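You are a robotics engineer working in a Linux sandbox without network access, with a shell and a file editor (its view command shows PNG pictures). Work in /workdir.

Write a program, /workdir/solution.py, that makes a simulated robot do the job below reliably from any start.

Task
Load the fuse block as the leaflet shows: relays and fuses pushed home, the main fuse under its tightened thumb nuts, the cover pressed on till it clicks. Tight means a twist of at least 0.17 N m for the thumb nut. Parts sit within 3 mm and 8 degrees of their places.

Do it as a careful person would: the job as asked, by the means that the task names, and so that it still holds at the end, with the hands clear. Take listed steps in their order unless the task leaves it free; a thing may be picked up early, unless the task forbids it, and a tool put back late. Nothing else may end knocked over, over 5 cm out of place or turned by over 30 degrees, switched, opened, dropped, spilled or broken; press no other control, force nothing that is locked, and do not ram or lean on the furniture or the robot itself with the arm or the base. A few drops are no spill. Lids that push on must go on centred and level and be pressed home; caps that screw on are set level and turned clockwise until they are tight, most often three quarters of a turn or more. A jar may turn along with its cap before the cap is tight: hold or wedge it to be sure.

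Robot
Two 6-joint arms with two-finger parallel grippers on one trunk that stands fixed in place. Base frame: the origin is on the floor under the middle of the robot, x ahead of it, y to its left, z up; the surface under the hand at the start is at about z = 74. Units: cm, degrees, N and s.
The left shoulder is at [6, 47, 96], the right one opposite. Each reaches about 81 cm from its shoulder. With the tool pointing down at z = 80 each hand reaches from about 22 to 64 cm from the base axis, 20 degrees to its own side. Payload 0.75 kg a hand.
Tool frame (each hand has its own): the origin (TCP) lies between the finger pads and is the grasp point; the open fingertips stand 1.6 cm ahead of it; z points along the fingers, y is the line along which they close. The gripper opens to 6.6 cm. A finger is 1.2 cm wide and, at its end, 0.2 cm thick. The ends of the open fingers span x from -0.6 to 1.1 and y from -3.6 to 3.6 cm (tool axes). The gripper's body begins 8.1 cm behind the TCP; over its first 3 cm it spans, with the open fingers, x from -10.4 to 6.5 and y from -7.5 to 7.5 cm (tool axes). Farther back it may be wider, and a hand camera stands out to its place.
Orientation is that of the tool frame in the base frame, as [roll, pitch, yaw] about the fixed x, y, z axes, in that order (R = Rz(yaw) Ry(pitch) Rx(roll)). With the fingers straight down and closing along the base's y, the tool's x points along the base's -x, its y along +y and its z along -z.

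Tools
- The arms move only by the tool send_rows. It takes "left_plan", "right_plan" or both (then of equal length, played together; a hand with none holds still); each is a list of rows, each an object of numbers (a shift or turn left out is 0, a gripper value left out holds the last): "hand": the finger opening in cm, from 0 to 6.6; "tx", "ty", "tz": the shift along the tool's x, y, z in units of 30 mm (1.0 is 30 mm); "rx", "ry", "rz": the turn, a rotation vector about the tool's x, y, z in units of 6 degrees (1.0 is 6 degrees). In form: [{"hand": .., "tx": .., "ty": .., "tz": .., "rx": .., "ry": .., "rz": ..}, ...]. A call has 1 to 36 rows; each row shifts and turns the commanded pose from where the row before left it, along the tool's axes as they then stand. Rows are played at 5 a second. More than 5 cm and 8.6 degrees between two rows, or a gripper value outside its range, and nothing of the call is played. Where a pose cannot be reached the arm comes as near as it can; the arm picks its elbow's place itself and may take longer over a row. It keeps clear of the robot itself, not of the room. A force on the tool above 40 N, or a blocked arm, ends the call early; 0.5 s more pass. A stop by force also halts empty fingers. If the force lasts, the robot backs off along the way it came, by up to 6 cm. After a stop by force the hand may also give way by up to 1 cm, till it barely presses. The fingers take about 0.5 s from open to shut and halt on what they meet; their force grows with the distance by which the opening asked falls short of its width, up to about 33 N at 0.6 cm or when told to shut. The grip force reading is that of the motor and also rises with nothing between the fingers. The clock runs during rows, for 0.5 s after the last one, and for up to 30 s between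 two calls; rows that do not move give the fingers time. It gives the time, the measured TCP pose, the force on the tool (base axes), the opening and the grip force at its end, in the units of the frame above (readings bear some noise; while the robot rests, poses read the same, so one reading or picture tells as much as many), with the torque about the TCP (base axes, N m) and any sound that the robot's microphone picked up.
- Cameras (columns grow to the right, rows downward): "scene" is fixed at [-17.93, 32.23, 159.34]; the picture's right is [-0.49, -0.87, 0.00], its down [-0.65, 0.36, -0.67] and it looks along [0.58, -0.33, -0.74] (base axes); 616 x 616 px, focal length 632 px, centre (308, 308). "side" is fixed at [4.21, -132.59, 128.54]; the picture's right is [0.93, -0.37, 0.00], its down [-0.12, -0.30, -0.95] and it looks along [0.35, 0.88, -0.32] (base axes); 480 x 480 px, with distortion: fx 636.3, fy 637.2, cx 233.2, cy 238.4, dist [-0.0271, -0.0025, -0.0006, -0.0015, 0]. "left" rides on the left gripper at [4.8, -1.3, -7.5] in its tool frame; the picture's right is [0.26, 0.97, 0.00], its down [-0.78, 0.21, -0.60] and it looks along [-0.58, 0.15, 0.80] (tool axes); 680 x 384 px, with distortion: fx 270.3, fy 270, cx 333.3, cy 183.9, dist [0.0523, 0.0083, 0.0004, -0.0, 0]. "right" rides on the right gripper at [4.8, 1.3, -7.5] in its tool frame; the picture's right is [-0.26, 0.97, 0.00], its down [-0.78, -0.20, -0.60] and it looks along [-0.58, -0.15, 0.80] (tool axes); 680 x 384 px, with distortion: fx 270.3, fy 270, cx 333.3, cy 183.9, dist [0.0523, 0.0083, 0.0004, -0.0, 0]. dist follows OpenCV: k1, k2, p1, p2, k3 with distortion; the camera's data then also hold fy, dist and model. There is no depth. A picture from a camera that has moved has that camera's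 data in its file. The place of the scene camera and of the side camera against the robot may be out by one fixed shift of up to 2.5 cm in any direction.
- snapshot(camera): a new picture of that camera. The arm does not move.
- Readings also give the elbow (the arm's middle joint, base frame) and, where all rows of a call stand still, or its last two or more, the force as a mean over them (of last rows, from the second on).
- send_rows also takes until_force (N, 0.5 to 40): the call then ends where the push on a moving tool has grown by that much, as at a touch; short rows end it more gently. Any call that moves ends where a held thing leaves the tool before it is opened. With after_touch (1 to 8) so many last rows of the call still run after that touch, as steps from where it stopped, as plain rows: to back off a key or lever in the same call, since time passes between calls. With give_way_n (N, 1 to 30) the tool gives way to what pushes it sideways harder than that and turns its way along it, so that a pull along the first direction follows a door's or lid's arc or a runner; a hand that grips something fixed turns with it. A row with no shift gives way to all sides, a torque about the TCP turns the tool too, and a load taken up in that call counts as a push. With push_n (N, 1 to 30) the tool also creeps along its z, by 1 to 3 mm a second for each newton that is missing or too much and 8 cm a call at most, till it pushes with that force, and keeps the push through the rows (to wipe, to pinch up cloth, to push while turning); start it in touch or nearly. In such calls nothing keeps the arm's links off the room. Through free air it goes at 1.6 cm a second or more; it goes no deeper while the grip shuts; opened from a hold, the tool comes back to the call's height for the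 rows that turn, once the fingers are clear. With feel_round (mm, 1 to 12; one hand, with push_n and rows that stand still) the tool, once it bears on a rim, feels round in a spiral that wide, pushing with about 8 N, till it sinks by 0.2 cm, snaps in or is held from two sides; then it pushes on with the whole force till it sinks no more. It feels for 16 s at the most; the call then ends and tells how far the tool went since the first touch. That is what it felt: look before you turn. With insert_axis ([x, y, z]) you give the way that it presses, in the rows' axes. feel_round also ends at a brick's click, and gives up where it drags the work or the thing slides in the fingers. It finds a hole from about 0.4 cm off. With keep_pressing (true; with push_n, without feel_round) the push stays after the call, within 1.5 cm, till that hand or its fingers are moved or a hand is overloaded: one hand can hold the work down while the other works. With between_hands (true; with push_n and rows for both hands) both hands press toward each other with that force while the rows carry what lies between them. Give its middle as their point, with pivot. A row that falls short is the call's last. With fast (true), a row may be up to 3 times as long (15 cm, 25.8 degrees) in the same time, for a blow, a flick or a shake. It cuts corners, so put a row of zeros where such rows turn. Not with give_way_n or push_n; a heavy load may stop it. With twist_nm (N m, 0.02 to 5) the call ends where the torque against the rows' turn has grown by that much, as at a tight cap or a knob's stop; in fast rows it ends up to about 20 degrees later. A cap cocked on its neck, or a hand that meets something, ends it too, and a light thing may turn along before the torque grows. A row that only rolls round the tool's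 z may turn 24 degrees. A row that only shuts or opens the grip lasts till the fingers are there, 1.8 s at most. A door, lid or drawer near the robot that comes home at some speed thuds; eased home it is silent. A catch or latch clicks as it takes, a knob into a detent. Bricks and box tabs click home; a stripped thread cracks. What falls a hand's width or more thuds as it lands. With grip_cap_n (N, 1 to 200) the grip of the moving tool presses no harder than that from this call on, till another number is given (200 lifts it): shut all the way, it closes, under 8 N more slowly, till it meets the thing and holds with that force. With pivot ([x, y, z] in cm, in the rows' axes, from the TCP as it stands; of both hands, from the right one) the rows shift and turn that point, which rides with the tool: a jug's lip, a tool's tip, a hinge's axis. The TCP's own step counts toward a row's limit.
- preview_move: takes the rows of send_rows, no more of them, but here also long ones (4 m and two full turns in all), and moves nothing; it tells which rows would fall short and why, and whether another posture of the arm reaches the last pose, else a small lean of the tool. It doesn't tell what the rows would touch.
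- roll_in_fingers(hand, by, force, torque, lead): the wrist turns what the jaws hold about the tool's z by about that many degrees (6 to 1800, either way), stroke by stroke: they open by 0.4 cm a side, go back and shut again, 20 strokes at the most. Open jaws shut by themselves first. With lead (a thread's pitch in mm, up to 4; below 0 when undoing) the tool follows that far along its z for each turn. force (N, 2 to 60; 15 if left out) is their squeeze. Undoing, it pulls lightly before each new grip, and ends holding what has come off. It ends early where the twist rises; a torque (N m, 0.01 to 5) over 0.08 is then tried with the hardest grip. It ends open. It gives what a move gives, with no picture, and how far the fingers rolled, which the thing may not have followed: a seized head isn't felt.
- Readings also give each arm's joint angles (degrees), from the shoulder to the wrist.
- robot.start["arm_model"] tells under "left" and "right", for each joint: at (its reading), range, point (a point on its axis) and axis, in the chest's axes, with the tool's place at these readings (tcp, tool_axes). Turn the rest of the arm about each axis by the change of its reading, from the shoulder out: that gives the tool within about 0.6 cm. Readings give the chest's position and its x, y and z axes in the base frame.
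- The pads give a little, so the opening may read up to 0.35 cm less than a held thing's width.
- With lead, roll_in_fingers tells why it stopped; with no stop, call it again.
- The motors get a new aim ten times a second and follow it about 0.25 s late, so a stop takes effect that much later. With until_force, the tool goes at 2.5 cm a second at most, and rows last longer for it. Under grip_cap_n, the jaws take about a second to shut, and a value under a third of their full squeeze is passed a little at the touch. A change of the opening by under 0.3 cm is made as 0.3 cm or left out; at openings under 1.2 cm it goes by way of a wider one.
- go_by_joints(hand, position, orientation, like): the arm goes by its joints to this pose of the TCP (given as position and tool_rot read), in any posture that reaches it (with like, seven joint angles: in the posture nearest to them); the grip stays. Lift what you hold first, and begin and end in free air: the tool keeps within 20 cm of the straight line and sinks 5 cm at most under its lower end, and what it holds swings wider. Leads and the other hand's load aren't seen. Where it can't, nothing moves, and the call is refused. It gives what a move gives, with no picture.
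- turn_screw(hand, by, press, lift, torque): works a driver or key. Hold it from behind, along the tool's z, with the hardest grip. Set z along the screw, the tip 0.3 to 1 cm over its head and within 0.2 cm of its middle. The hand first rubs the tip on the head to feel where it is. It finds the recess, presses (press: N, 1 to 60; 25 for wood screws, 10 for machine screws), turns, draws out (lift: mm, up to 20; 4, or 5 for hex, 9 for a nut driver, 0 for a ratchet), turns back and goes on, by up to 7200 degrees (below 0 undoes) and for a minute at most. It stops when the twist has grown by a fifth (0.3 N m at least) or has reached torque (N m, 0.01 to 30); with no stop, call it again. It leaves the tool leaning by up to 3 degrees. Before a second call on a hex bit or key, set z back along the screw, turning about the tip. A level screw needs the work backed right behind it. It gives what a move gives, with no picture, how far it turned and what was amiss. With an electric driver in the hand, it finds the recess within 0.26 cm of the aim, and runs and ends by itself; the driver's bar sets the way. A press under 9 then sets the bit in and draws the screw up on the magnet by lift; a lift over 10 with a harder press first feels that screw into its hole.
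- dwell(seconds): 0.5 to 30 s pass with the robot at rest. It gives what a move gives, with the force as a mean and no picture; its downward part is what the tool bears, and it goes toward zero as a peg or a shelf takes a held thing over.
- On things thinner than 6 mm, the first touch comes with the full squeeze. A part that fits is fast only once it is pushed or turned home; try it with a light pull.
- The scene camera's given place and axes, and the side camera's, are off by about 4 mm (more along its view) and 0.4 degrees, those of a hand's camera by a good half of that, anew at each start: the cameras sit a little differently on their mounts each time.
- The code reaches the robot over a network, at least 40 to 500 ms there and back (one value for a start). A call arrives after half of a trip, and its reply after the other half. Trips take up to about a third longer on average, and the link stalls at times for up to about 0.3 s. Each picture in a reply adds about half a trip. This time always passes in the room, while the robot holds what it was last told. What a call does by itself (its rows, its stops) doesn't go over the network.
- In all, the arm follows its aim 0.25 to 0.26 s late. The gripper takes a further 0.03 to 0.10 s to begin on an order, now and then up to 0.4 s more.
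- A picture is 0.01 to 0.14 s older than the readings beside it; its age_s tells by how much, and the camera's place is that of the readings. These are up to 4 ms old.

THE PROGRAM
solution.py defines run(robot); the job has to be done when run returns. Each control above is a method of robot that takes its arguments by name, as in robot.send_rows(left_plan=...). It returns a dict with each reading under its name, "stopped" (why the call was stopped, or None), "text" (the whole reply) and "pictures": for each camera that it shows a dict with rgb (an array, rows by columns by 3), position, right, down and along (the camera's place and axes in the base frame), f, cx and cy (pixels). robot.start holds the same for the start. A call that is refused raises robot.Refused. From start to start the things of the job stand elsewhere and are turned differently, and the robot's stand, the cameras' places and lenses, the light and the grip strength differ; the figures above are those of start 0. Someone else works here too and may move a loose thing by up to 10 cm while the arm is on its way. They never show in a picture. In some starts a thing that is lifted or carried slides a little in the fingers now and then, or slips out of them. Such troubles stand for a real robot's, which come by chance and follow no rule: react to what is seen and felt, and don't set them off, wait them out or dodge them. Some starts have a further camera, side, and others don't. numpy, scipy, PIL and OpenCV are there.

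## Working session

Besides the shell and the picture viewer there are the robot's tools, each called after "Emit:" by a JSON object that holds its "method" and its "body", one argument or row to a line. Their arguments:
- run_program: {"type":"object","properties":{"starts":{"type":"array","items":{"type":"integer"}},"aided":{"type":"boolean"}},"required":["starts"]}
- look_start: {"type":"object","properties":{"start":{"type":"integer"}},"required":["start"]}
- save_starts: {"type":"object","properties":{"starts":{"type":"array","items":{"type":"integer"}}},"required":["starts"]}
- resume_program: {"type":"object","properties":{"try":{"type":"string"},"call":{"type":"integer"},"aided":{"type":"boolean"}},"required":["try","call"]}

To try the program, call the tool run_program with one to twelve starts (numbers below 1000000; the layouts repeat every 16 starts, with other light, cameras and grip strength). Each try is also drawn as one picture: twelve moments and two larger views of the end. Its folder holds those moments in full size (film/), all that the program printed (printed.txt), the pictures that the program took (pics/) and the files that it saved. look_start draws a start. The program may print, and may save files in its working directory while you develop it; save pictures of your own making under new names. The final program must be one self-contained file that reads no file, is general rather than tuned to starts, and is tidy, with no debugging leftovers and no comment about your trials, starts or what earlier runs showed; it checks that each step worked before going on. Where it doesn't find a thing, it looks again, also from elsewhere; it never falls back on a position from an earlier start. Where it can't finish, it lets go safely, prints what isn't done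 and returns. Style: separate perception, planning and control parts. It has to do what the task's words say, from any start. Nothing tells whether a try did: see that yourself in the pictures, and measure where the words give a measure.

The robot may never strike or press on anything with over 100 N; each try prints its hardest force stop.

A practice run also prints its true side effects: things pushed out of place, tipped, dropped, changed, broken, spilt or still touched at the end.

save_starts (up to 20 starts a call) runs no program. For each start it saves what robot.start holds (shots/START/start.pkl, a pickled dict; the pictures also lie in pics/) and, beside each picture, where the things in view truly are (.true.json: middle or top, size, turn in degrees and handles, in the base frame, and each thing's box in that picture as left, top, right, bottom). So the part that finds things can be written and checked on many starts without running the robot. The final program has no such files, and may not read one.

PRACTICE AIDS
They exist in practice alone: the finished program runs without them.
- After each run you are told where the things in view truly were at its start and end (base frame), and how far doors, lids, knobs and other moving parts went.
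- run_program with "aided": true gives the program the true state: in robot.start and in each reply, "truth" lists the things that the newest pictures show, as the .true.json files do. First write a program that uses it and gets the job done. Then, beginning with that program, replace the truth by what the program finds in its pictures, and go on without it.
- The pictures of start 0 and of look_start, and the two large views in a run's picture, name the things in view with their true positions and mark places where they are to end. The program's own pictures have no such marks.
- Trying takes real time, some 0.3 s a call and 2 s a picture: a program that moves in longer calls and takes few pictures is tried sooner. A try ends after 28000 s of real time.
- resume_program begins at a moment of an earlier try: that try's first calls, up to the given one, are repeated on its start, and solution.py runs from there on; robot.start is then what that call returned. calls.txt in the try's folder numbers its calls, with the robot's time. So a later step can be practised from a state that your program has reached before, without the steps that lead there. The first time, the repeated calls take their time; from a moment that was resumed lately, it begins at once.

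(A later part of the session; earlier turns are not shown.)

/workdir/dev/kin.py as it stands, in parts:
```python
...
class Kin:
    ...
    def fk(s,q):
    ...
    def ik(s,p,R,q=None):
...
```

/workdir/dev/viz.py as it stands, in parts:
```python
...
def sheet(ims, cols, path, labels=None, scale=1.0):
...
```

Emit:
{"method": "run_program", "body": {
  "starts": [1,2,3,4,5,6,7,8],
  "aided": true
}}

```text
start 1: the program ran to its end; ended at 37 s after 26 calls; force stops 0; side effects: none; picture: runs/005_start1/film.png
truly, at the start (base frame, cm): main fuse middle [51.8, -22.1, 74.7], turned -61.0 degrees; large relay middle [53.3, 36.2, 76.5], turned 83.0 degrees; large relay middle [54.0, 41.7, 76.5], turned 83.0 degrees; large relay middle [52.6, 30.8, 76.5], turned 83.0 degrees; small relay middle [51.9, 25.3, 76.5], turned 83.0 degrees; small relay middle [45.5, 20.6, 76.5], turned 83.0 degrees; small relay middle [46.2, 26.0, 76.5], turned 83.0 degrees; small relay middle [51.3, 19.9, 76.5], turned 83.0 degrees; maxi fuse middle [42.1, 32.1, 76.2], turned 83.0 degrees; maxi fuse middle [47.6, 37.0, 76.2], turned 83.0 degrees; maxi fuse middle [43.5, 43.0, 76.2], turned 83.0 degrees; maxi fuse middle [40.7, 21.2, 76.2], turned 83.0 degrees; maxi fuse middle [42.8, 37.6, 76.2], turned 83.0 degrees; maxi fuse middle [48.2, 42.4, 76.2], turned 83.0 degrees; maxi fuse middle [41.4, 26.6, 76.2], turned 83.0 degrees; maxi fuse middle [46.9, 31.5, 76.2], turned 83.0 degrees
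truly, at the end (base frame, cm): main fuse middle [51.8, -22.1, 74.7], turned -61.0 degrees; large relay middle [53.3, 36.2, 76.5], turned 83.0 degrees; large relay middle [54.0, 41.7, 76.5], turned 83.0 degrees; large relay middle [52.6, 30.8, 76.5], turned 83.0 degrees; small relay middle [51.9, 25.3, 76.5], turned 83.0 degrees; small relay middle [45.5, 20.6, 76.5], turned 83.0 degrees; small relay middle [46.2, 26.0, 76.5], turned 83.0 degrees; small relay middle [51.3, 19.9, 76.5], turned 83.0 degrees; maxi fuse middle [42.1, 32.1, 76.2], turned 83.0 degrees; maxi fuse middle [47.6, 37.0, 76.2], turned 83.0 degrees; maxi fuse middle [43.5, 43.0, 76.2], turned 83.0 degrees; maxi fuse middle [40.7, 21.2, 76.2], turned 83.0 degrees; maxi fuse middle [42.8, 37.6, 76.2], turned 83.0 degrees; maxi fuse middle [48.2, 42.4, 76.2], turned 83.0 degrees; maxi fuse middle [41.4, 26.6, 76.2], turned 83.0 degrees; maxi fuse middle [46.9, 31.5, 76.2], turned 83.0 degrees
GO left [38, 30, 100] -> [37.78, 30.28, 99.5] [179.5, -20.7, 179.9] [-10.2, 4.9, -3.0] 5.7 None []
GO left [45, 28, 96] -> [44.83, 27.99, 94.76] [178.0, -29.3, -89.4] [12.8, -2.7, -1.2] 9.4 None []
GO left [45, 30, 86] -> [44.87, 29.99, 85.79] [179.5, -29.8, -90.1] [1.2, 0.7, 4.1] 11.3 None []
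GO left [45, 0, 90] -> [44.62, 0.02, 88.88] [179.2, -34.1, -89.9] [-10.7, 11.2, 0.1] 14.1 None []
GO left [45, -2, 84] -> [44.64, -1.5, 82.97] [178.9, -33.7, -89.5] [-10.2, 9.9, 3.0] 15.8 None []
GO left [40, 10, 95] -> [39.91, 10.1, 93.25] [178.7, -18.7, -90.0] [10.4, -8.7, -2.9] 18.1 None []
GO left [30, 35, 100] -> [29.97, 34.84, 99.58] [179.4, -0.7, -180.0] [8.1, -5.1, 1.3] 21.6 None []
GO right [35, -38, 100] -> [34.67, -38.24, 99.5] [-179.4, -20.4, -180.0] [-9.2, -2.1, -3.3] 23.2 None []
GO right [35, -20, 95] -> [34.62, -20.21, 94.52] [-179.1, -15.7, -179.9] [-7.2, -6.0, -0.9] 25.5 None []
GO right [45, -14, 92] -> [44.88, -14.12, 91.62] [-179.5, -29.7, 90.2] [1.4, -0.2, 4.9] 29.2 None []
GO right [46, -10, 85] -> [45.55, -10.51, 84.15] [-179.0, -29.1, 89.5] [-8.1, -6.5, 2.0] 31.1 None []
GO right [42, -12, 86] -> [41.61, -12.31, 84.21] [-178.7, -1.6, 179.5] [12.5, 13.1, -3.1] 34.8 None []
GO right [40, -30, 95] -> [39.9, -29.94, 93.84] [-179.5, -1.3, 179.8] [9.7, 5.6, -1.7] 37.3 None []

start 2: the program ran to its end; ended at 37 s after 26 calls; force stops 0; side effects: none; picture: runs/005_start2/film.png
truly, at the start (base frame, cm): main fuse middle [54.9, -21.7, 74.7], turned -110.0 degrees; large relay middle [50.9, 38.3, 76.5], turned 122.0 degrees; large relay middle [47.9, 43.0, 76.5], turned 122.0 degrees; large relay middle [53.8, 33.7, 76.5], turned 122.0 degrees; small relay middle [56.7, 29.0, 76.5], turned 122.0 degrees; small relay middle [54.7, 21.3, 76.5], turned 122.0 degrees; small relay middle [51.8, 25.9, 76.5], turned 122.0 degrees; small relay middle [59.7, 24.4, 76.5], turned 122.0 degrees; maxi fuse middle [44.8, 28.0, 76.2], turned 122.0 degrees; maxi fuse middle [45.9, 35.2, 76.2], turned 122.0 degrees; maxi fuse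 middle [39.0, 37.3, 76.2], turned 122.0 degrees; maxi fuse middle [50.7, 18.7, 76.2], turned 122.0 degrees; maxi fuse middle [41.9, 32.7, 76.2], turned 122.0 degrees; maxi fuse middle [43.0, 39.9, 76.2], turned 122.0 degrees; maxi fuse middle [47.8, 23.4, 76.2], turned 122.0 degrees; maxi fuse middle [48.9, 30.6, 76.2], turned 122.0 degrees
truly, at the end (base frame, cm): main fuse middle [54.9, -21.7, 74.7], turned -110.0 degrees; large relay middle [50.9, 38.3, 76.5], turned 122.0 degrees; large relay middle [47.9, 43.0, 76.5], turned 122.0 degrees; large relay middle [53.8, 33.7, 76.5], turned 122.0 degrees; small relay middle [56.7, 29.0, 76.5], turned 122.0 degrees; small relay middle [54.7, 21.3, 76.5], turned 122.0 degrees; small relay middle [51.8, 25.9, 76.5], turned 122.0 degrees; small relay middle [59.7, 24.4, 76.5], turned 122.0 degrees; maxi fuse middle [44.8, 28.0, 76.2], turned 122.0 degrees; maxi fuse middle [45.9, 35.2, 76.2], turned 122.0 degrees; maxi fuse middle [39.0, 37.3, 76.2], turned 122.0 degrees; maxi fuse middle [50.7, 18.7, 76.2], turned 122.0 degrees; maxi fuse middle [41.9, 32.7, 76.2], turned 122.0 degrees; maxi fuse middle [43.0, 39.9, 76.2], turned 122.0 degrees; maxi fuse middle [47.8, 23.4, 76.2], turned 122.0 degrees; maxi fuse middle [48.9, 30.6, 76.2], turned 122.0 degrees
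GO left [38, 30, 100] -> [37.82, 30.23, 99.4] [179.4, -20.9, -179.9] [-12.2, 5.2, -3.6] 5.4 None []
GO left [45, 28, 96] -> [44.85, 27.96, 94.73] [178.1, -29.4, -89.8] [13.2, -3.7, -1.2] 9.0 None []
GO left [45, 30, 86] -> [44.88, 29.96, 85.86] [179.4, -29.8, -90.1] [1.3, -0.1, 5.2] 10.9 None []
GO left [45, 0, 90] -> [44.53, 0.23, 89.02] [179.0, -34.0, -89.7] [-14.0, 11.6, -0.6] 13.7 None []
GO left [45, -2, 84] -> [44.64, -1.45, 82.95] [178.8, -33.7, -89.4] [-12.3, 12.5, 2.4] 15.4 None []
GO left [40, 10, 95] -> [39.8, 9.9, 93.37] [178.8, -18.7, -89.8] [12.1, -10.6, -2.0] 17.6 None []
GO left [30, 35, 100] -> [30.06, 34.8, 99.6] [179.5, -0.7, -179.9] [10.2, -5.4, 1.6] 21.1 None []
GO right [35, -38, 100] -> [34.71, -38.11, 99.47] [-179.8, -20.7, 179.8] [-10.2, -2.7, -3.2] 22.7 None []
GO right [35, -20, 95] -> [34.64, -20.41, 94.51] [-179.3, -15.9, -179.9] [-9.3, -7.4, -0.3] 25.0 None []
GO right [45, -14, 92] -> [44.93, -14.22, 91.66] [-179.6, -29.5, 90.1] [1.8, 2.0, 4.8] 28.6 None []
GO right [46, -10, 85] -> [45.63, -10.47, 84.19] [-178.7, -29.1, 89.4] [-10.3, -6.8, 2.3] 30.5 None []
GO right [42, -12, 86] -> [41.82, -12.25, 84.24] [-178.6, -1.6, 179.6] [12.4, 11.5, -3.4] 34.1 None []
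GO right [40, -30, 95] -> [39.95, -29.87, 94.07] [-179.4, -1.3, 179.8] [11.9, 5.5, -2.4] 36.6 None []

start 3: the program ran to its end; ended at 38 s after 26 calls; force stops 0; side effects: none; picture: runs/005_start3/film.png
truly, at the start (base frame, cm): main fuse middle [42.7, -24.7, 74.7], turned -105.0 degrees; large relay middle [39.8, 31.1, 76.5], turned 92.0 degrees; large relay middle [39.6, 36.6, 76.5], turned 92.0 degrees; large relay middle [39.9, 25.6, 76.5], turned 92.0 degrees; small relay middle [40.1, 20.1, 76.5], turned 92.0 degrees; small relay middle [34.4, 14.5, 76.5], turned 92.0 degrees; small relay middle [34.3, 20.0, 76.5], turned 92.0 degrees; small relay middle [40.2, 14.6, 76.5], turned 92.0 degrees; maxi fuse middle [29.3, 25.3, 76.2], turned 92.0 degrees; maxi fuse middle [34.0, 31.0, 76.2], turned 92.0 degrees; maxi fuse middle [29.0, 36.3, 76.2], turned 92.0 degrees; maxi fuse middle [29.6, 14.4, 76.2], turned 92.0 degrees; maxi fuse middle [29.2, 30.8, 76.2], turned 92.0 degrees; maxi fuse middle [33.8, 36.5, 76.2], turned 92.0 degrees; maxi fuse middle [29.5, 19.8, 76.2], turned 92.0 degrees; maxi fuse middle [34.1, 25.5, 76.2], turned 92.0 degrees
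truly, at the end (base frame, cm): main fuse middle [42.7, -24.7, 74.7], turned -105.0 degrees; large relay middle [39.8, 31.1, 76.5], turned 92.0 degrees; large relay middle [39.6, 36.6, 76.5], turned 92.0 degrees; large relay middle [39.9, 25.6, 76.5], turned 92.0 degrees; small relay middle [40.1, 20.1, 76.5], turned 92.0 degrees; small relay middle [34.4, 14.5, 76.5], turned 92.0 degrees; small relay middle [34.3, 20.0, 76.5], turned 92.0 degrees; small relay middle [40.2, 14.6, 76.5], turned 92.0 degrees; maxi fuse middle [29.3, 25.3, 76.2], turned 92.0 degrees; maxi fuse middle [34.0, 31.0, 76.2], turned 92.0 degrees; maxi fuse middle [29.0, 36.3, 76.2], turned 92.0 degrees; maxi fuse middle [29.6, 14.4, 76.2], turned 92.0 degrees; maxi fuse middle [29.2, 30.8, 76.2], turned 92.0 degrees; maxi fuse middle [33.8, 36.5, 76.2], turned 92.0 degrees; maxi fuse middle [29.5, 19.8, 76.2], turned 92.0 degrees; maxi fuse middle [34.1, 25.5, 76.2], turned 92.0 degrees
GO left [38, 30, 100] -> [37.76, 30.27, 99.42] [179.7, -20.8, 179.9] [-11.2, 5.6, -4.9] 5.6 None []
GO left [45, 28, 96] -> [44.86, 28.0, 94.8] [178.1, -29.3, -89.6] [14.2, -3.3, -0.1] 9.4 None []
GO left [45, 30, 86] -> [44.83, 30.04, 85.91] [179.4, -29.8, -90.0] [2.2, 0.2, 5.0] 11.3 None []
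GO left [45, 0, 90] -> [44.52, 0.26, 89.05] [179.4, -33.9, -89.9] [-12.0, 11.2, 0.3] 14.2 None []
GO left [45, -2, 84] -> [44.58, -1.47, 83.02] [179.2, -33.6, -89.6] [-10.9, 11.6, 2.7] 15.9 None []
GO left [40, 10, 95] -> [39.89, 9.95, 93.42] [178.7, -18.9, -89.9] [12.3, -10.5, -2.2] 18.2 None []
GO left [30, 35, 100] -> [30.05, 34.82, 99.57] [179.7, -0.9, -179.8] [9.0, -4.4, 1.2] 21.7 None []
GO right [35, -38, 100] -> [34.69, -38.17, 99.6] [-179.8, -20.6, -179.9] [-9.0, -3.4, -3.1] 23.4 None []
GO right [35, -20, 95] -> [34.6, -20.36, 94.57] [-179.4, -15.8, -179.8] [-9.2, -7.1, -0.3] 25.6 None []
GO right [45, -14, 92] -> [45.06, -14.2, 91.65] [-179.8, -29.5, 89.9] [3.0, -0.2, 3.1] 29.3 None []
GO right [46, -10, 85] -> [45.5, -10.34, 84.21] [-178.9, -29.1, 89.3] [-9.3, -6.6, 2.8] 31.2 None []
GO right [42, -12, 86] -> [41.7, -12.34, 84.22] [-178.5, -1.8, 179.6] [10.8, 9.8, -3.1] 35.0 None []
GO right [40, -30, 95] -> [39.89, -29.83, 93.99] [-179.5, -1.3, 179.8] [10.8, 5.9, -2.4] 37.5 None []

start 4: the program ran to its end; ended at 46 s after 26 calls; force stops 0; side effects: none; picture: runs/005_start4/film.png
truly, at the start (base frame, cm): main fuse middle [48.2, -24.9, 74.7], turned -63.0 degrees; large relay middle [55.8, 31.8, 76.5], turned 81.0 degrees; large relay middle [56.7, 37.2, 76.5], turned 81.0 degrees; large relay middle [54.9, 26.4, 76.5], turned 81.0 degrees; small relay middle [54.1, 20.9, 76.5], turned 81.0 degrees; small relay middle [47.5, 16.4, 76.5], turned 81.0 degrees; small relay middle [48.3, 21.8, 76.5], turned 81.0 degrees; small relay middle [53.2, 15.5, 76.5], turned 81.0 degrees; maxi fuse middle [44.5, 28.0, 76.2], turned 81.0 degrees; maxi fuse middle [50.1, 32.7, 76.2], turned 81.0 degrees; maxi fuse middle [46.2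, 38.9, 76.2], turned 81.0 degrees; maxi fuse middle [42.7, 17.2, 76.2], turned 81.0 degrees; maxi fuse middle [45.3, 33.5, 76.2], turned 81.0 degrees; maxi fuse middle [51.0, 38.1, 76.2], turned 81.0 degrees; maxi fuse middle [43.6, 22.6, 76.2], turned 81.0 degrees; maxi fuse middle [49.2, 27.3, 76.2], turned 81.0 degrees
truly, at the end (base frame, cm): main fuse middle [48.2, -24.9, 74.7], turned -63.0 degrees; large relay middle [55.8, 31.8, 76.5], turned 81.0 degrees; large relay middle [56.7, 37.2, 76.5], turned 81.0 degrees; large relay middle [54.9, 26.4, 76.5], turned 81.0 degrees; small relay middle [54.1, 20.9, 76.5], turned 81.0 degrees; small relay middle [47.5, 16.4, 76.5], turned 81.0 degrees; small relay middle [48.3, 21.8, 76.5], turned 81.0 degrees; small relay middle [53.2, 15.5, 76.5], turned 81.0 degrees; maxi fuse middle [44.5, 28.0, 76.2], turned 81.0 degrees; maxi fuse middle [50.1, 32.7, 76.2], turned 81.0 degrees; maxi fuse middle [46.2, 38.9, 76.2], turned 81.0 degrees; maxi fuse middle [42.7, 17.2, 76.2], turned 81.0 degrees; maxi fuse middle [45.3, 33.5, 76.2], turned 81.0 degrees; maxi fuse middle [51.0, 38.1, 76.2], turned 81.0 degrees; maxi fuse middle [43.6, 22.6, 76.2], turned 81.0 degrees; maxi fuse middle [49.2, 27.3, 76.2], turned 81.0 degrees
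GO left [38, 30, 100] -> [37.82, 30.3, 99.45] [179.5, -20.7, -180.0] [-11.9, 6.2, -4.7] 6.8 None []
GO left [45, 28, 96] -> [44.8, 27.92, 94.68] [178.1, -29.6, -89.8] [14.5, -2.2, -0.4] 11.2 None []
GO left [45, 30, 86] -> [44.9, 29.93, 85.82] [179.6, -29.8, -89.9] [2.1, 0.0, 4.9] 13.9 None []
GO left [45, 0, 90] -> [44.31, 0.19, 88.96] [178.9, -34.0, -89.5] [-14.3, 12.2, 0.3] 17.4 None []
GO left [45, -2, 84] -> [44.5, -1.59, 82.82] [178.7, -33.6, -89.3] [-10.6, 10.7, 3.2] 19.8 None []
GO left [40, 10, 95] -> [39.81, 9.82, 93.38] [179.0, -18.8, -89.7] [11.7, -12.4, -1.4] 22.7 None []
GO left [30, 35, 100] -> [29.93, 34.94, 99.37] [179.6, -0.8, 179.9] [8.0, -5.6, 3.1] 26.5 None []
GO right [35, -38, 100] -> [34.72, -38.28, 99.65] [-179.8, -20.7, 179.8] [-8.3, -2.3, -1.6] 28.4 None []
GO right [35, -20, 95] -> [34.79, -20.3, 94.35] [-179.1, -16.0, -179.9] [-7.8, -6.6, 0.4] 31.5 None []
GO right [45, -14, 92] -> [44.97, -14.3, 91.65] [-179.7, -29.4, 89.9] [1.3, 0.6, 4.5] 36.0 None []
GO right [46, -10, 85] -> [45.51, -10.49, 84.21] [-178.9, -29.1, 89.3] [-8.5, -6.4, 2.6] 38.6 None []
GO right [42, -12, 86] -> [41.66, -12.4, 84.15] [-178.4, -1.6, 179.5] [12.3, 12.4, -3.8] 42.9 None []
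GO right [40, -30, 95] -> [39.74, -30.11, 93.94] [-179.3, -1.1, 179.7] [10.5, 5.2, -2.3] 46.1 None []

start 5: the program ran to its end; ended at 36 s after 26 calls; force stops 0; side effects: none; picture: runs/005_start5/film.png
truly, at the start (base frame, cm): main fuse middle [33.1, -10.9, 74.7], turned -63.0 degrees; large relay middle [60.5, 35.6, 76.5], turned 82.0 degrees; large relay middle [61.3, 41.0, 76.5], turned 82.0 degrees; large relay middle [59.7, 30.1, 76.5], turned 82.0 degrees; small relay middle [58.9, 24.7, 76.5], turned 82.0 degrees; small relay middle [52.4, 20.1, 76.5], turned 82.0 degrees; small relay middle [53.2, 25.5, 76.5], turned 82.0 degrees; small relay middle [58.1, 19.2, 76.5], turned 82.0 degrees; maxi fuse middle [49.2, 31.6, 76.2], turned 82.0 degrees; maxi fuse middle [54.8, 36.4, 76.2], turned 82.0 degrees; maxi fuse middle [50.8, 42.5, 76.2], turned 82.0 degrees; maxi fuse middle [47.7, 20.8, 76.2], turned 82.0 degrees; maxi fuse middle [50.0, 37.1, 76.2], turned 82.0 degrees; maxi fuse middle [55.6, 41.8, 76.2], turned 82.0 degrees; maxi fuse middle [48.4, 26.2, 76.2], turned 82.0 degrees; maxi fuse middle [54.0, 30.9, 76.2], turned 82.0 degrees
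truly, at the end (base frame, cm): main fuse middle [33.1, -10.9, 74.7], turned -63.0 degrees; large relay middle [60.5, 35.6, 76.5], turned 82.0 degrees; large relay middle [61.3, 41.0, 76.5], turned 82.0 degrees; large relay middle [59.7, 30.1, 76.5], turned 82.0 degrees; small relay middle [58.9, 24.7, 76.5], turned 82.0 degrees; small relay middle [52.4, 20.1, 76.5], turned 82.0 degrees; small relay middle [53.2, 25.5, 76.5], turned 82.0 degrees; small relay middle [58.1, 19.2, 76.5], turned 82.0 degrees; maxi fuse middle [49.2, 31.6, 76.2], turned 82.0 degrees; maxi fuse middle [54.8, 36.4, 76.2], turned 82.0 degrees; maxi fuse middle [50.8, 42.5, 76.2], turned 82.0 degrees; maxi fuse middle [47.7, 20.8, 76.2], turned 82.0 degrees; maxi fuse middle [50.0, 37.1, 76.2], turned 82.0 degrees; maxi fuse middle [55.6, 41.8, 76.2], turned 82.0 degrees; maxi fuse middle [48.4, 26.2, 76.2], turned 82.0 degrees; maxi fuse middle [54.0, 30.9, 76.2], turned 82.0 degrees
GO left [38, 30, 100] -> [37.86, 30.27, 99.3] [179.5, -20.6, 179.9] [-10.5, 6.1, -3.8] 5.3 None []
GO left [45, 28, 96] -> [44.93, 28.01, 94.9] [177.9, -29.2, -89.7] [13.9, -2.6, -0.3] 8.9 None []
GO left [45, 30, 86] -> [44.9, 29.9, 85.89] [179.7, -29.7, -90.2] [2.0, -0.1, 4.3] 10.7 None []
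GO left [45, 0, 90] -> [44.59, 0.32, 89.17] [179.2, -34.2, -89.6] [-12.4, 11.9, -0.3] 13.6 None []
GO left [45, -2, 84] -> [44.49, -1.37, 82.96] [178.9, -33.9, -89.4] [-9.1, 9.9, 3.8] 15.2 None []
GO left [40, 10, 95] -> [39.73, 9.89, 93.31] [178.7, -18.6, -89.8] [10.0, -9.6, -2.8] 17.4 None []
GO left [30, 35, 100] -> [30.06, 35.03, 99.6] [179.6, -0.7, -179.8] [7.4, -4.0, 1.1] 20.8 None []
GO right [35, -38, 100] -> [34.78, -38.28, 99.66] [-179.6, -20.8, -179.9] [-9.4, -2.6, -3.0] 22.5 None []
GO right [35, -20, 95] -> [34.71, -20.37, 94.48] [-179.2, -15.9, 179.9] [-9.5, -7.3, -0.7] 24.8 None []
GO right [45, -14, 92] -> [44.99, -14.17, 91.59] [-179.5, -29.6, 90.2] [-0.6, -0.9, 3.8] 28.4 None []
GO right [46, -10, 85] -> [45.58, -10.34, 84.29] [-178.6, -29.2, 89.4] [-9.7, -6.1, 4.2] 30.2 None []
GO right [42, -12, 86] -> [41.64, -12.36, 84.18] [-178.6, -1.7, 179.5] [13.0, 13.2, -4.1] 33.8 None []
GO right [40, -30, 95] -> [39.91, -30.04, 94.07] [-179.5, -1.3, 179.7] [11.6, 6.1, -1.3] 36.2 None []

start 6: the program ran to its end; ended at 36 s after 26 calls; force stops 0; side effects: none; picture: runs/005_start6/film.png
truly, at the start (base frame, cm): main fuse middle [31.5, -12.6, 74.7], turned -75.0 degrees; large relay middle [49.3, 31.1, 76.5], turned 69.0 degrees; large relay middle [51.2, 36.3, 76.5], turned 69.0 degrees; large relay middle [47.3, 26.0, 76.5], turned 69.0 degrees; small relay middle [45.3, 20.9, 76.5], turned 69.0 degrees; small relay middle [37.9, 17.8, 76.5], turned 69.0 degrees; small relay middle [39.9, 23.0, 76.5], turned 69.0 degrees; small relay middle [43.3, 15.7, 76.5], turned 69.0 degrees; maxi fuse middle [37.4, 29.8, 76.2], turned 69.0 degrees; maxi fuse middle [43.8, 33.2, 76.2], turned 69.0 degrees; maxi fuse middle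 [41.3, 40.1, 76.2], turned 69.0 degrees; maxi fuse middle [33.4, 19.6, 76.2], turned 69.0 degrees; maxi fuse middle [39.4, 35.0, 76.2], turned 69.0 degrees; maxi fuse middle [45.8, 38.4, 76.2], turned 69.0 degrees; maxi fuse middle [35.4, 24.7, 76.2], turned 69.0 degrees; maxi fuse middle [41.9, 28.1, 76.2], turned 69.0 degrees
truly, at the end (base frame, cm): main fuse middle [31.5, -12.6, 74.7], turned -75.0 degrees; large relay middle [49.3, 31.1, 76.5], turned 69.0 degrees; large relay middle [51.2, 36.3, 76.5], turned 69.0 degrees; large relay middle [47.3, 26.0, 76.5], turned 69.0 degrees; small relay middle [45.3, 20.9, 76.5], turned 69.0 degrees; small relay middle [37.9, 17.8, 76.5], turned 69.0 degrees; small relay middle [39.9, 23.0, 76.5], turned 69.0 degrees; small relay middle [43.3, 15.7, 76.5], turned 69.0 degrees; maxi fuse middle [37.4, 29.8, 76.2], turned 69.0 degrees; maxi fuse middle [43.8, 33.2, 76.2], turned 69.0 degrees; maxi fuse middle [41.3, 40.1, 76.2], turned 69.0 degrees; maxi fuse middle [33.4, 19.6, 76.2], turned 69.0 degrees; maxi fuse middle [39.4, 35.0, 76.2], turned 69.0 degrees; maxi fuse middle [45.8, 38.4, 76.2], turned 69.0 degrees; maxi fuse middle [35.4, 24.7, 76.2], turned 69.0 degrees; maxi fuse middle [41.9, 28.1, 76.2], turned 69.0 degrees
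GO left [38, 30, 100] -> [37.86, 30.25, 99.49] [179.6, -20.6, -179.8] [-10.0, 4.3, -3.4] 5.4 None []
GO left [45, 28, 96] -> [44.86, 28.02, 94.85] [178.1, -29.2, -89.5] [12.1, -2.5, -1.0] 9.0 None []
GO left [45, 30, 86] -> [44.47, 29.86, 85.46] [179.4, -29.6, -90.1] [1.8, -0.2, 4.4] 10.8 None []
GO left [45, 0, 90] -> [44.93, 0.42, 89.26] [179.3, -34.0, -89.9] [-11.9, 10.4, 0.6] 13.5 None []
GO left [45, -2, 84] -> [44.69, -1.33, 83.31] [178.9, -33.6, -89.5] [-10.4, 9.4, 3.3] 15.1 None []
GO left [40, 10, 95] -> [39.85, 9.94, 93.31] [178.7, -18.8, -89.9] [10.6, -9.4, -1.7] 17.3 None []
GO left [30, 35, 100] -> [29.95, 34.88, 99.38] [179.4, -0.9, 179.9] [8.4, -4.3, 0.6] 20.7 None []
GO right [35, -38, 100] -> [35.17, -38.22, 99.63] [-179.5, -20.5, 179.9] [-8.8, -2.4, -1.5] 22.3 None []
GO right [35, -20, 95] -> [34.71, -20.34, 94.59] [-179.4, -16.0, 179.8] [-7.6, -5.5, 0.3] 24.5 None []
GO right [45, -14, 92] -> [45.03, -14.23, 91.63] [-179.5, -29.5, 89.8] [1.8, 0.2, 4.4] 28.0 None []
GO right [46, -10, 85] -> [45.47, -10.62, 84.3] [-178.8, -29.1, 89.5] [-9.7, -6.7, 3.0] 29.9 None []
GO right [42, -12, 86] -> [41.63, -12.27, 84.1] [-178.6, -1.6, 179.6] [12.2, 11.2, -3.7] 33.5 None []
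GO right [40, -30, 95] -> [40.07, -30.01, 93.94] [-179.4, -1.3, 179.7] [10.1, 4.8, -1.7] 35.9 None []

start 7: the program ran to its end; ended at 49 s after 26 calls; force stops 0; side effects: none; picture: runs/005_start7/film.png
truly, at the start (base frame, cm): main fuse middle [38.1, -23.4, 74.7], turned -78.0 degrees; large relay middle [57.8, 34.0, 76.5], turned 107.0 degrees; large relay middle [56.1, 39.3, 76.5], turned 107.0 degrees; large relay middle [59.4, 28.8, 76.5], turned 107.0 degrees; small relay middle [61.0, 23.5, 76.5], turned 107.0 degrees; small relay middle [57.1, 16.6, 76.5], turned 107.0 degrees; small relay middle [55.4, 21.8, 76.5], turned 107.0 degrees; small relay middle [62.6, 18.3, 76.5], turned 107.0 degrees; maxi fuse middle [49.2, 25.7, 76.2], turned 107.0 degrees; maxi fuse middle [52.2, 32.3, 76.2], turned 107.0 degrees; maxi fuse middle [46.0, 36.2, 76.2], turned 107.0 degrees; maxi fuse middle [52.5, 15.2, 76.2], turned 107.0 degrees; maxi fuse middle [47.6, 30.9, 76.2], turned 107.0 degrees; maxi fuse middle [50.6, 37.6, 76.2], turned 107.0 degrees; maxi fuse middle [50.9, 20.4, 76.2], turned 107.0 degrees; maxi fuse middle [53.8, 27.1, 76.2], turned 107.0 degrees
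truly, at the end (base frame, cm): main fuse middle [38.1, -23.4, 74.7], turned -78.0 degrees; large relay middle [57.8, 34.0, 76.5], turned 107.0 degrees; large relay middle [56.1, 39.3, 76.5], turned 107.0 degrees; large relay middle [59.4, 28.8, 76.5], turned 107.0 degrees; small relay middle [61.0, 23.5, 76.5], turned 107.0 degrees; small relay middle [57.1, 16.6, 76.5], turned 107.0 degrees; small relay middle [55.4, 21.8, 76.5], turned 107.0 degrees; small relay middle [62.6, 18.3, 76.5], turned 107.0 degrees; maxi fuse middle [49.2, 25.7, 76.2], turned 107.0 degrees; maxi fuse middle [52.2, 32.3, 76.2], turned 107.0 degrees; maxi fuse middle [46.0, 36.2, 76.2], turned 107.0 degrees; maxi fuse middle [52.5, 15.2, 76.2], turned 107.0 degrees; maxi fuse middle [47.6, 30.9, 76.2], turned 107.0 degrees; maxi fuse middle [50.6, 37.6, 76.2], turned 107.0 degrees; maxi fuse middle [50.9, 20.4, 76.2], turned 107.0 degrees; maxi fuse middle [53.8, 27.1, 76.2], turned 107.0 degrees
GO left [38, 30, 100] -> [37.59, 30.26, 99.64] [179.5, -20.8, -179.9] [-11.1, 4.9, -3.7] 7.1 None []
GO left [45, 28, 96] -> [44.83, 27.99, 94.75] [178.3, -29.3, -89.8] [13.1, -3.0, -0.9] 11.7 None []
GO left [45, 30, 86] -> [44.85, 30.01, 85.67] [179.7, -29.8, -90.3] [0.3, -0.2, 5.4] 14.5 None []
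GO left [45, 0, 90] -> [44.56, 0.1, 88.89] [179.2, -34.0, -89.9] [-11.9, 10.6, -0.4] 18.3 None []
GO left [45, -2, 84] -> [44.56, -1.44, 82.95] [179.0, -33.7, -89.6] [-9.2, 10.5, 4.0] 20.9 None []
GO left [40, 10, 95] -> [40.0, 9.98, 93.26] [178.6, -18.5, -89.6] [7.9, -8.0, -3.3] 24.1 None []
GO left [30, 35, 100] -> [29.94, 34.7, 99.38] [179.5, -0.8, -179.9] [8.8, -4.7, 0.3] 27.9 None []
GO right [35, -38, 100] -> [34.66, -38.26, 99.47] [-179.9, -20.7, 179.9] [-10.3, -3.8, -3.3] 29.9 None []
GO right [35, -20, 95] -> [34.6, -20.11, 94.29] [-179.0, -16.1, -179.9] [-9.6, -7.8, -0.3] 33.0 None []
GO right [45, -14, 92] -> [44.98, -14.28, 91.67] [-179.6, -29.4, 89.8] [0.3, -0.1, 4.1] 37.6 None []
GO right [46, -10, 85] -> [45.42, -10.54, 84.19] [-178.8, -29.0, 89.3] [-9.9, -7.8, 2.4] 40.5 None []
GO right [42, -12, 86] -> [41.75, -12.29, 84.26] [-178.6, -1.6, 179.8] [10.4, 10.8, -4.7] 45.1 None []
GO right [40, -30, 95] -> [39.85, -30.01, 94.11] [-179.5, -1.2, 179.8] [11.1, 6.0, -1.7] 48.5 None []

start 8: the program ran to its end; ended at 36 s after 26 calls; force stops 0; side effects: none; picture: runs/005_start8/film.png
truly, at the start (base frame, cm): main fuse middle [44.3, -23.5, 74.7], turned -75.0 degrees; large relay middle [40.2, 34.0, 76.5], turned 99.0 degrees; large relay middle [39.3, 39.4, 76.5], turned 99.0 degrees; large relay middle [41.0, 28.6, 76.5], turned 99.0 degrees; small relay middle [41.8, 23.1, 76.5], turned 99.0 degrees; small relay middle [36.9, 16.8, 76.5], turned 99.0 degrees; small relay middle [36.1, 22.3, 76.5], turned 99.0 degrees; small relay middle [42.7, 17.7, 76.5], turned 99.0 degrees; maxi fuse middle [30.5, 27.0, 76.2], turned 99.0 degrees; maxi fuse middle [34.4, 33.1, 76.2], turned 99.0 degrees; maxi fuse middle [28.9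, 37.8, 76.2], turned 99.0 degrees; maxi fuse middle [32.2, 16.1, 76.2], turned 99.0 degrees; maxi fuse middle [29.7, 32.4, 76.2], turned 99.0 degrees; maxi fuse middle [33.6, 38.6, 76.2], turned 99.0 degrees; maxi fuse middle [31.4, 21.5, 76.2], turned 99.0 degrees; maxi fuse middle [35.3, 27.7, 76.2], turned 99.0 degrees
truly, at the end (base frame, cm): main fuse middle [44.3, -23.5, 74.7], turned -75.0 degrees; large relay middle [40.2, 34.0, 76.5], turned 99.0 degrees; large relay middle [39.3, 39.4, 76.5], turned 99.0 degrees; large relay middle [41.0, 28.6, 76.5], turned 99.0 degrees; small relay middle [41.8, 23.1, 76.5], turned 99.0 degrees; small relay middle [36.9, 16.8, 76.5], turned 99.0 degrees; small relay middle [36.1, 22.3, 76.5], turned 99.0 degrees; small relay middle [42.7, 17.7, 76.5], turned 99.0 degrees; maxi fuse middle [30.5, 27.0, 76.2], turned 99.0 degrees; maxi fuse middle [34.4, 33.1, 76.2], turned 99.0 degrees; maxi fuse middle [28.9, 37.8, 76.2], turned 99.0 degrees; maxi fuse middle [32.2, 16.1, 76.2], turned 99.0 degrees; maxi fuse middle [29.7, 32.4, 76.2], turned 99.0 degrees; maxi fuse middle [33.6, 38.6, 76.2], turned 99.0 degrees; maxi fuse middle [31.4, 21.5, 76.2], turned 99.0 degrees; maxi fuse middle [35.3, 27.7, 76.2], turned 99.0 degrees
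GO left [38, 30, 100] -> [37.66, 30.35, 99.47] [179.5, -20.9, -179.8] [-11.8, 4.5, -4.0] 5.4 None []
GO left [45, 28, 96] -> [45.0, 28.03, 94.8] [178.4, -29.3, -89.7] [13.6, -2.6, -0.1] 9.0 None []
GO left [45, 30, 86] -> [44.81, 29.98, 85.9] [179.7, -29.7, -90.2] [2.6, -0.6, 4.6] 10.8 None []
GO left [45, 0, 90] -> [44.44, 0.22, 88.92] [179.0, -34.2, -89.7] [-14.0, 12.7, 0.0] 13.6 None []
GO left [45, -2, 84] -> [44.53, -1.59, 82.68] [178.8, -33.8, -89.6] [-11.8, 12.2, 3.1] 15.2 None []
GO left [40, 10, 95] -> [39.9, 9.9, 93.44] [178.8, -19.0, -89.8] [12.2, -11.2, -1.4] 17.4 None []
GO left [30, 35, 100] -> [30.08, 34.87, 99.71] [179.5, -0.6, 179.8] [8.5, -5.5, 2.1] 20.8 None []
GO right [35, -38, 100] -> [34.54, -38.24, 99.63] [-179.8, -20.8, -180.0] [-10.6, -3.0, -3.2] 22.4 None []
GO right [35, -20, 95] -> [34.37, -20.38, 94.39] [-179.1, -16.0, 179.8] [-9.1, -7.7, -1.2] 24.5 None []
GO right [45, -14, 92] -> [45.08, -14.2, 91.71] [-179.8, -29.4, 90.2] [2.2, 0.4, 5.2] 28.1 None []
GO right [46, -10, 85] -> [45.63, -10.69, 84.21] [-178.8, -28.9, 89.5] [-11.1, -6.9, 3.5] 29.9 None []
GO right [42, -12, 86] -> [41.89, -12.13, 84.39] [-178.7, -1.5, 179.6] [9.6, 8.2, -3.1] 33.5 None []
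GO right [40, -30, 95] -> [39.92, -29.93, 94.01] [-179.3, -1.4, 179.7] [11.0, 6.4, -1.3] 35.9 None []
```

```bash
cd /workdir; ls runs; cat runs/*_start1/printed.txt
```

```text
002_start5
003_start0
004_start0
005_start1
005_start2
005_start3
005_start4
005_start5
005_start6
005_start7
005_start8
GO left [38, 30, 100] -> [37.78, 30.28, 99.5] [179.5, -20.7, 179.9] [-10.2, 4.9, -3.0] 5.7 None []
GO left [45, 28, 96] -> [44.83, 27.99, 94.76] [178.0, -29.3, -89.4] [12.8, -2.7, -1.2] 9.4 None []
GO left [45, 30, 86] -> [44.87, 29.99, 85.79] [179.5, -29.8, -90.1] [1.2, 0.7, 4.1] 11.3 None []
GO left [45, 0, 90] -> [44.62, 0.02, 88.88] [179.2, -34.1, -89.9] [-10.7, 11.2, 0.1] 14.1 None []
GO left [45, -2, 84] -> [44.64, -1.5, 82.97] [178.9, -33.7, -89.5] [-10.2, 9.9, 3.0] 15.8 None []
GO left [40, 10, 95] -> [39.91, 10.1, 93.25] [178.7, -18.7, -90.0] [10.4, -8.7, -2.9] 18.1 None []
GO left [30, 35, 100] -> [29.97, 34.84, 99.58] [179.4, -0.7, -180.0] [8.1, -5.1, 1.3] 21.6 None []
GO right [35, -38, 100] -> [34.67, -38.24, 99.5] [-179.4, -20.4, -180.0] [-9.2, -2.1, -3.3] 23.2 None []
GO right [35, -20, 95] -> [34.62, -20.21, 94.52] [-179.1, -15.7, -179.9] [-7.2, -6.0, -0.9] 25.5 None []
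GO right [45, -14, 92] -> [44.88, -14.12, 91.62] [-179.5, -29.7, 90.2] [1.4, -0.2, 4.9] 29.2 None []
GO right [46, -10, 85] -> [45.55, -10.51, 84.15] [-179.0, -29.1, 89.5] [-8.1, -6.5, 2.0] 31.1 None []
GO right [42, -12, 86] -> [41.61, -12.31, 84.21] [-178.7, -1.6, 179.5] [12.5, 13.1, -3.1] 34.8 None []
GO right [40, -30, 95] -> [39.9, -29.94, 93.84] [-179.5, -1.3, 179.8] [9.7, 5.6, -1.7] 37.3 None []
```

```bash
cd /workdir; cat > dev/an1.py <<'EOF'
import sys; sys.path.insert(0,'dev')
from kin import *; from base import *
np.set_printoptions(precision=2,suppress=True,linewidth=200,sign=' ',floatmode='fixed')
for s in (1,6):
    d=pickle.load(open(f'shots/{s}/start.pkl','rb'))
    D=pickle.load(open(f'runs/005_start{s}/log.pkl','rb'))
    K={h:Kin(d['arm_model'][h]) for h in ('left','right')}
    last={h:K[h].at for h in K}
    for m in D['moves']:
        h=m['h']; r=m['r']; k=K[h]
        q=np.array(r[h+'_joint angles'])[k.keep]
        qc,e=k.ik(m['p'],m['R'],q)
        p,R,J,_=k.fk(q); J[:3]/=100
        tau=J.T@np.r_[r.get(h+'_mean force',r[h+'_force']),r[h+'_moment']]
        print(h[0],'dq',np.round(q-last[h]).astype(int),'err',qc-q,'tau',tau)
        last[h]=q
print(D['moves'][0]['r']['text'][-600:])
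EOF
python3 dev/an1.py
```

```text
r dq [-42 -53  55   0  -2 -42] err [-0.18 -0.92  0.09  0.00 -0.23 -0.03] tau [ 0.10 -0.28 -2.97  0.03 -1.27 -0.01]
l dq [-26 -26  41   0 -15 -26] err [-0.21 -0.53 -0.18  0.11 -0.04 -0.16] tau [-0.06 -0.03 -2.38 -0.06 -1.16  0.04]
l dq [ 10  38 -35   8  16  10] err [ 0.13 -0.06 -0.94  0.29  0.20  0.43] tau [ 0.16  0.32  2.38 -0.27  1.13  0.01]
l dq [-10   0  12  24 -33  67] err [-0.10 -1.64 -0.02  0.37 -0.26  0.02] tau [-0.97  0.36 -3.42  0.34 -2.29 -0.10]
l dq [ -3   7   8   6 -13 -14] err [-0.12 -0.36  0.17  0.38 -0.27 -0.05] tau [ 0.04 -1.61 -1.30  0.27  0.12 -0.06]
l dq [ 32  20 -41  -6   0  41] err [-0.26 -0.79 -0.48  0.21  0.09 -0.04] tau [ 1.39  0.68  3.38 -0.19  2.37  0.01]
l dq [ 1  7 -2  2 -5 -2] err [ 0.00 -0.38 -0.82  0.55 -0.22 -0.16] tau [ 1.32  0.33  3.34 -0.43  2.76 -0.12]
l dq [ -2 -25  20 -17  14  10] err [-0.03 -1.82 -0.27  0.08  0.24  0.42] tau [-0.54  0.41 -3.56  0.30 -3.00  0.03]
l dq [-14 -38  34 -17  16 -98] err [-0.55 -0.81 -0.04  0.22  0.00 -0.50] tau [ 0.11 -0.07 -2.78  0.23 -1.96  0.06]
r dq [  1  27 -21   4  13   1] err [ 0.01  0.14 -1.21  0.51  0.63  0.17] tau [ 0.04  0.40  2.54 -0.31  1.01 -0.02]
r dq [ 24  15 -11   5 -10  23] err [-0.19 -0.22 -0.77  0.18 -0.15  0.07] tau [ 0.46  0.58  3.21 -0.21  2.25 -0.01]
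r dq [ -8   6  -1  23 -30  68] err [ 0.03 -0.39  0.02  0.01 -0.35  0.47] tau [-0.03 -2.15 -1.74  0.21 -0.16 -0.11]
r dq [ 3 11 -3  2 -8 -1] err [ 0.12 -0.21 -1.16  0.21  0.09  0.05] tau [ 0.96  0.08  3.03 -0.46  2.26 -0.10]
r dq [ 10   2  -9 -34  21 -59] err [-0.01 -1.83 -0.34 -0.17  0.20 -0.37] tau [-0.22  0.07 -4.42  0.09 -3.27  0.07]
r dq [-18 -29  26   0   2 -18] err [-0.03 -1.44 -0.36 -0.18  0.55 -0.19] tau [-0.04  0.10 -3.29  0.09 -2.52  0.06]
r dq [-42 -55  58   0  -3 -42] err [-0.11 -0.64 -0.07 -0.19 -0.04  0.15] tau [ 0.05 -0.23 -2.42  0.16 -1.00  0.03]
l dq [-20 -30  37   0  -6 -20] err [-0.29 -0.74  0.02  0.01 -0.14 -0.24] tau [-0.08 -0.02 -2.28  0.03 -1.02  0.02]
l dq [ 10  38 -35   8  16  10] err [ 0.25 -0.16 -0.84  0.19  0.29  0.15] tau [ 0.29  0.37  2.61 -0.17  1.27  0.00]
l dq [-10   0  12  24 -33  67] err [-0.19 -1.54  0.07  0.46 -0.36 -0.06] tau [-1.04  0.62 -3.05  0.23 -2.12 -0.04]
l dq [ -3   7  10   6 -14 -14] err [-0.41 -0.26 -0.74  0.07  0.43  0.17] tau [ 0.20 -1.49 -1.13  0.33  0.26 -0.03]
l dq [ 32  20 -42  -6   1  41] err [ 0.25 -0.39 -0.29  0.40 -0.52  0.17] tau [ 1.55  0.48  3.23 -0.15  2.32  0.01]
l dq [ 2  7 -2  2 -5 -2] err [ 0.21  0.02 -0.93  0.74 -0.72 -0.34] tau [ 1.22  0.33  3.27 -0.39  2.73 -0.09]
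l dq [ -2 -25  19 -16  14  10] err [-0.12 -1.82 -0.18 -0.03  0.24  0.23] tau [-0.57  0.44 -3.38  0.25 -2.81  0.01]
l dq [-15 -38  34 -17  16 -98] err [-0.33 -1.01 -0.25  0.12  0.20 -0.28] tau [ 0.07 -0.15 -2.77  0.23 -2.04  0.08]
r dq [  1  28 -22   4  13   1] err [ 0.19 -0.67  0.02  0.41  0.02  0.15] tau [ 0.02  0.22  2.18 -0.23  0.93  0.04]
r dq [ 24  14 -10   5 -10  23] err [ 0.10 -0.13 -0.74 -0.12 -0.25  0.16] tau [ 0.42  0.64  3.11 -0.13  2.13 -0.03]
r dq [ -8   7  -1  22 -30  68] err [ 0.12 -0.40  0.12  0.41 -0.24 -0.13] tau [-0.23 -1.90 -1.50  0.12 -0.10 -0.08]
r dq [ 3 11 -3  2 -7 -1] err [ 0.21 -0.01 -1.25  0.21 -0.19  0.05] tau [ 1.14  0.10  2.84 -0.41  2.13 -0.10]
r dq [ 10   2 -10 -34  20 -59] err [-0.02 -2.04 -0.22 -0.17  0.20 -0.38] tau [-0.25  0.31 -3.94  0.09 -3.23  0.08]
r dq [-18 -29  26   0   2 -18] err [ 0.06 -1.66  0.07 -0.08  0.24 -0.20] tau [ 0.03  0.03 -3.25  0.13 -2.46  0.02]
0.8, 179.9]
left_force: [1.2, -1.1, 1.7]
left_moment: [0.18, 0.14, 0.04]
left_finger_gap: 6.59
left_grasp_force: 0.0
left_joint angles: [33.5, 6.0, 0.0, 85.4, 0.2, 89.5, 33.4]
left_elbow: [13.6, 42.0, 125.21]
right_position: [28.01, -41.9, 101.71]
right_tool_rot: [180.0, -0.8, -179.8]
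right_force: [6.2, 1.8, 3.9]
right_moment: [0.02, 0.29, -0.03]
right_finger_gap: 6.59
right_grasp_force: 0.1
right_joint angles: [12.9, -24.2, 0.0, 122.1, 0.2, 82.9, 12.6]
right_elbow: [-0.71, -48.5, 125.82]
chest position: [-0.01, 0.01, 96.0]
chest axes: [[1.0, -0.0001, 0.0], [0.0001, 1.0, 0.0], [0.0, 0.0, 1.0]]
```

```bash
cd /workdir; python3 -c "
import sys; sys.path.insert(0,'dev')
from viz import *
ims=[];lab=[]
for s in range(1,9):
    D=pickle.load(open(f'runs/005_start{s}/log.pkl','rb'))['log']
    for i in (3,5,9): ims.append(D[i]['pic']['rgb'][::-1,::-1]); lab.append(f'{s}.{i}')
sheet(ims,3,'/tmp/a.png',lab,0.7)
L=pickle.load(open('runs/004_start0/log.pkl','rb'))
sheet([L[2]['pic']['rgb'][::-1,::-1][150:384,110:480],L[4]['pic']['rgb'][::-1,::-1][130:364,110:480]],1,'/tmp/b.png',scale=3)
"
```

```text
(no output)
```

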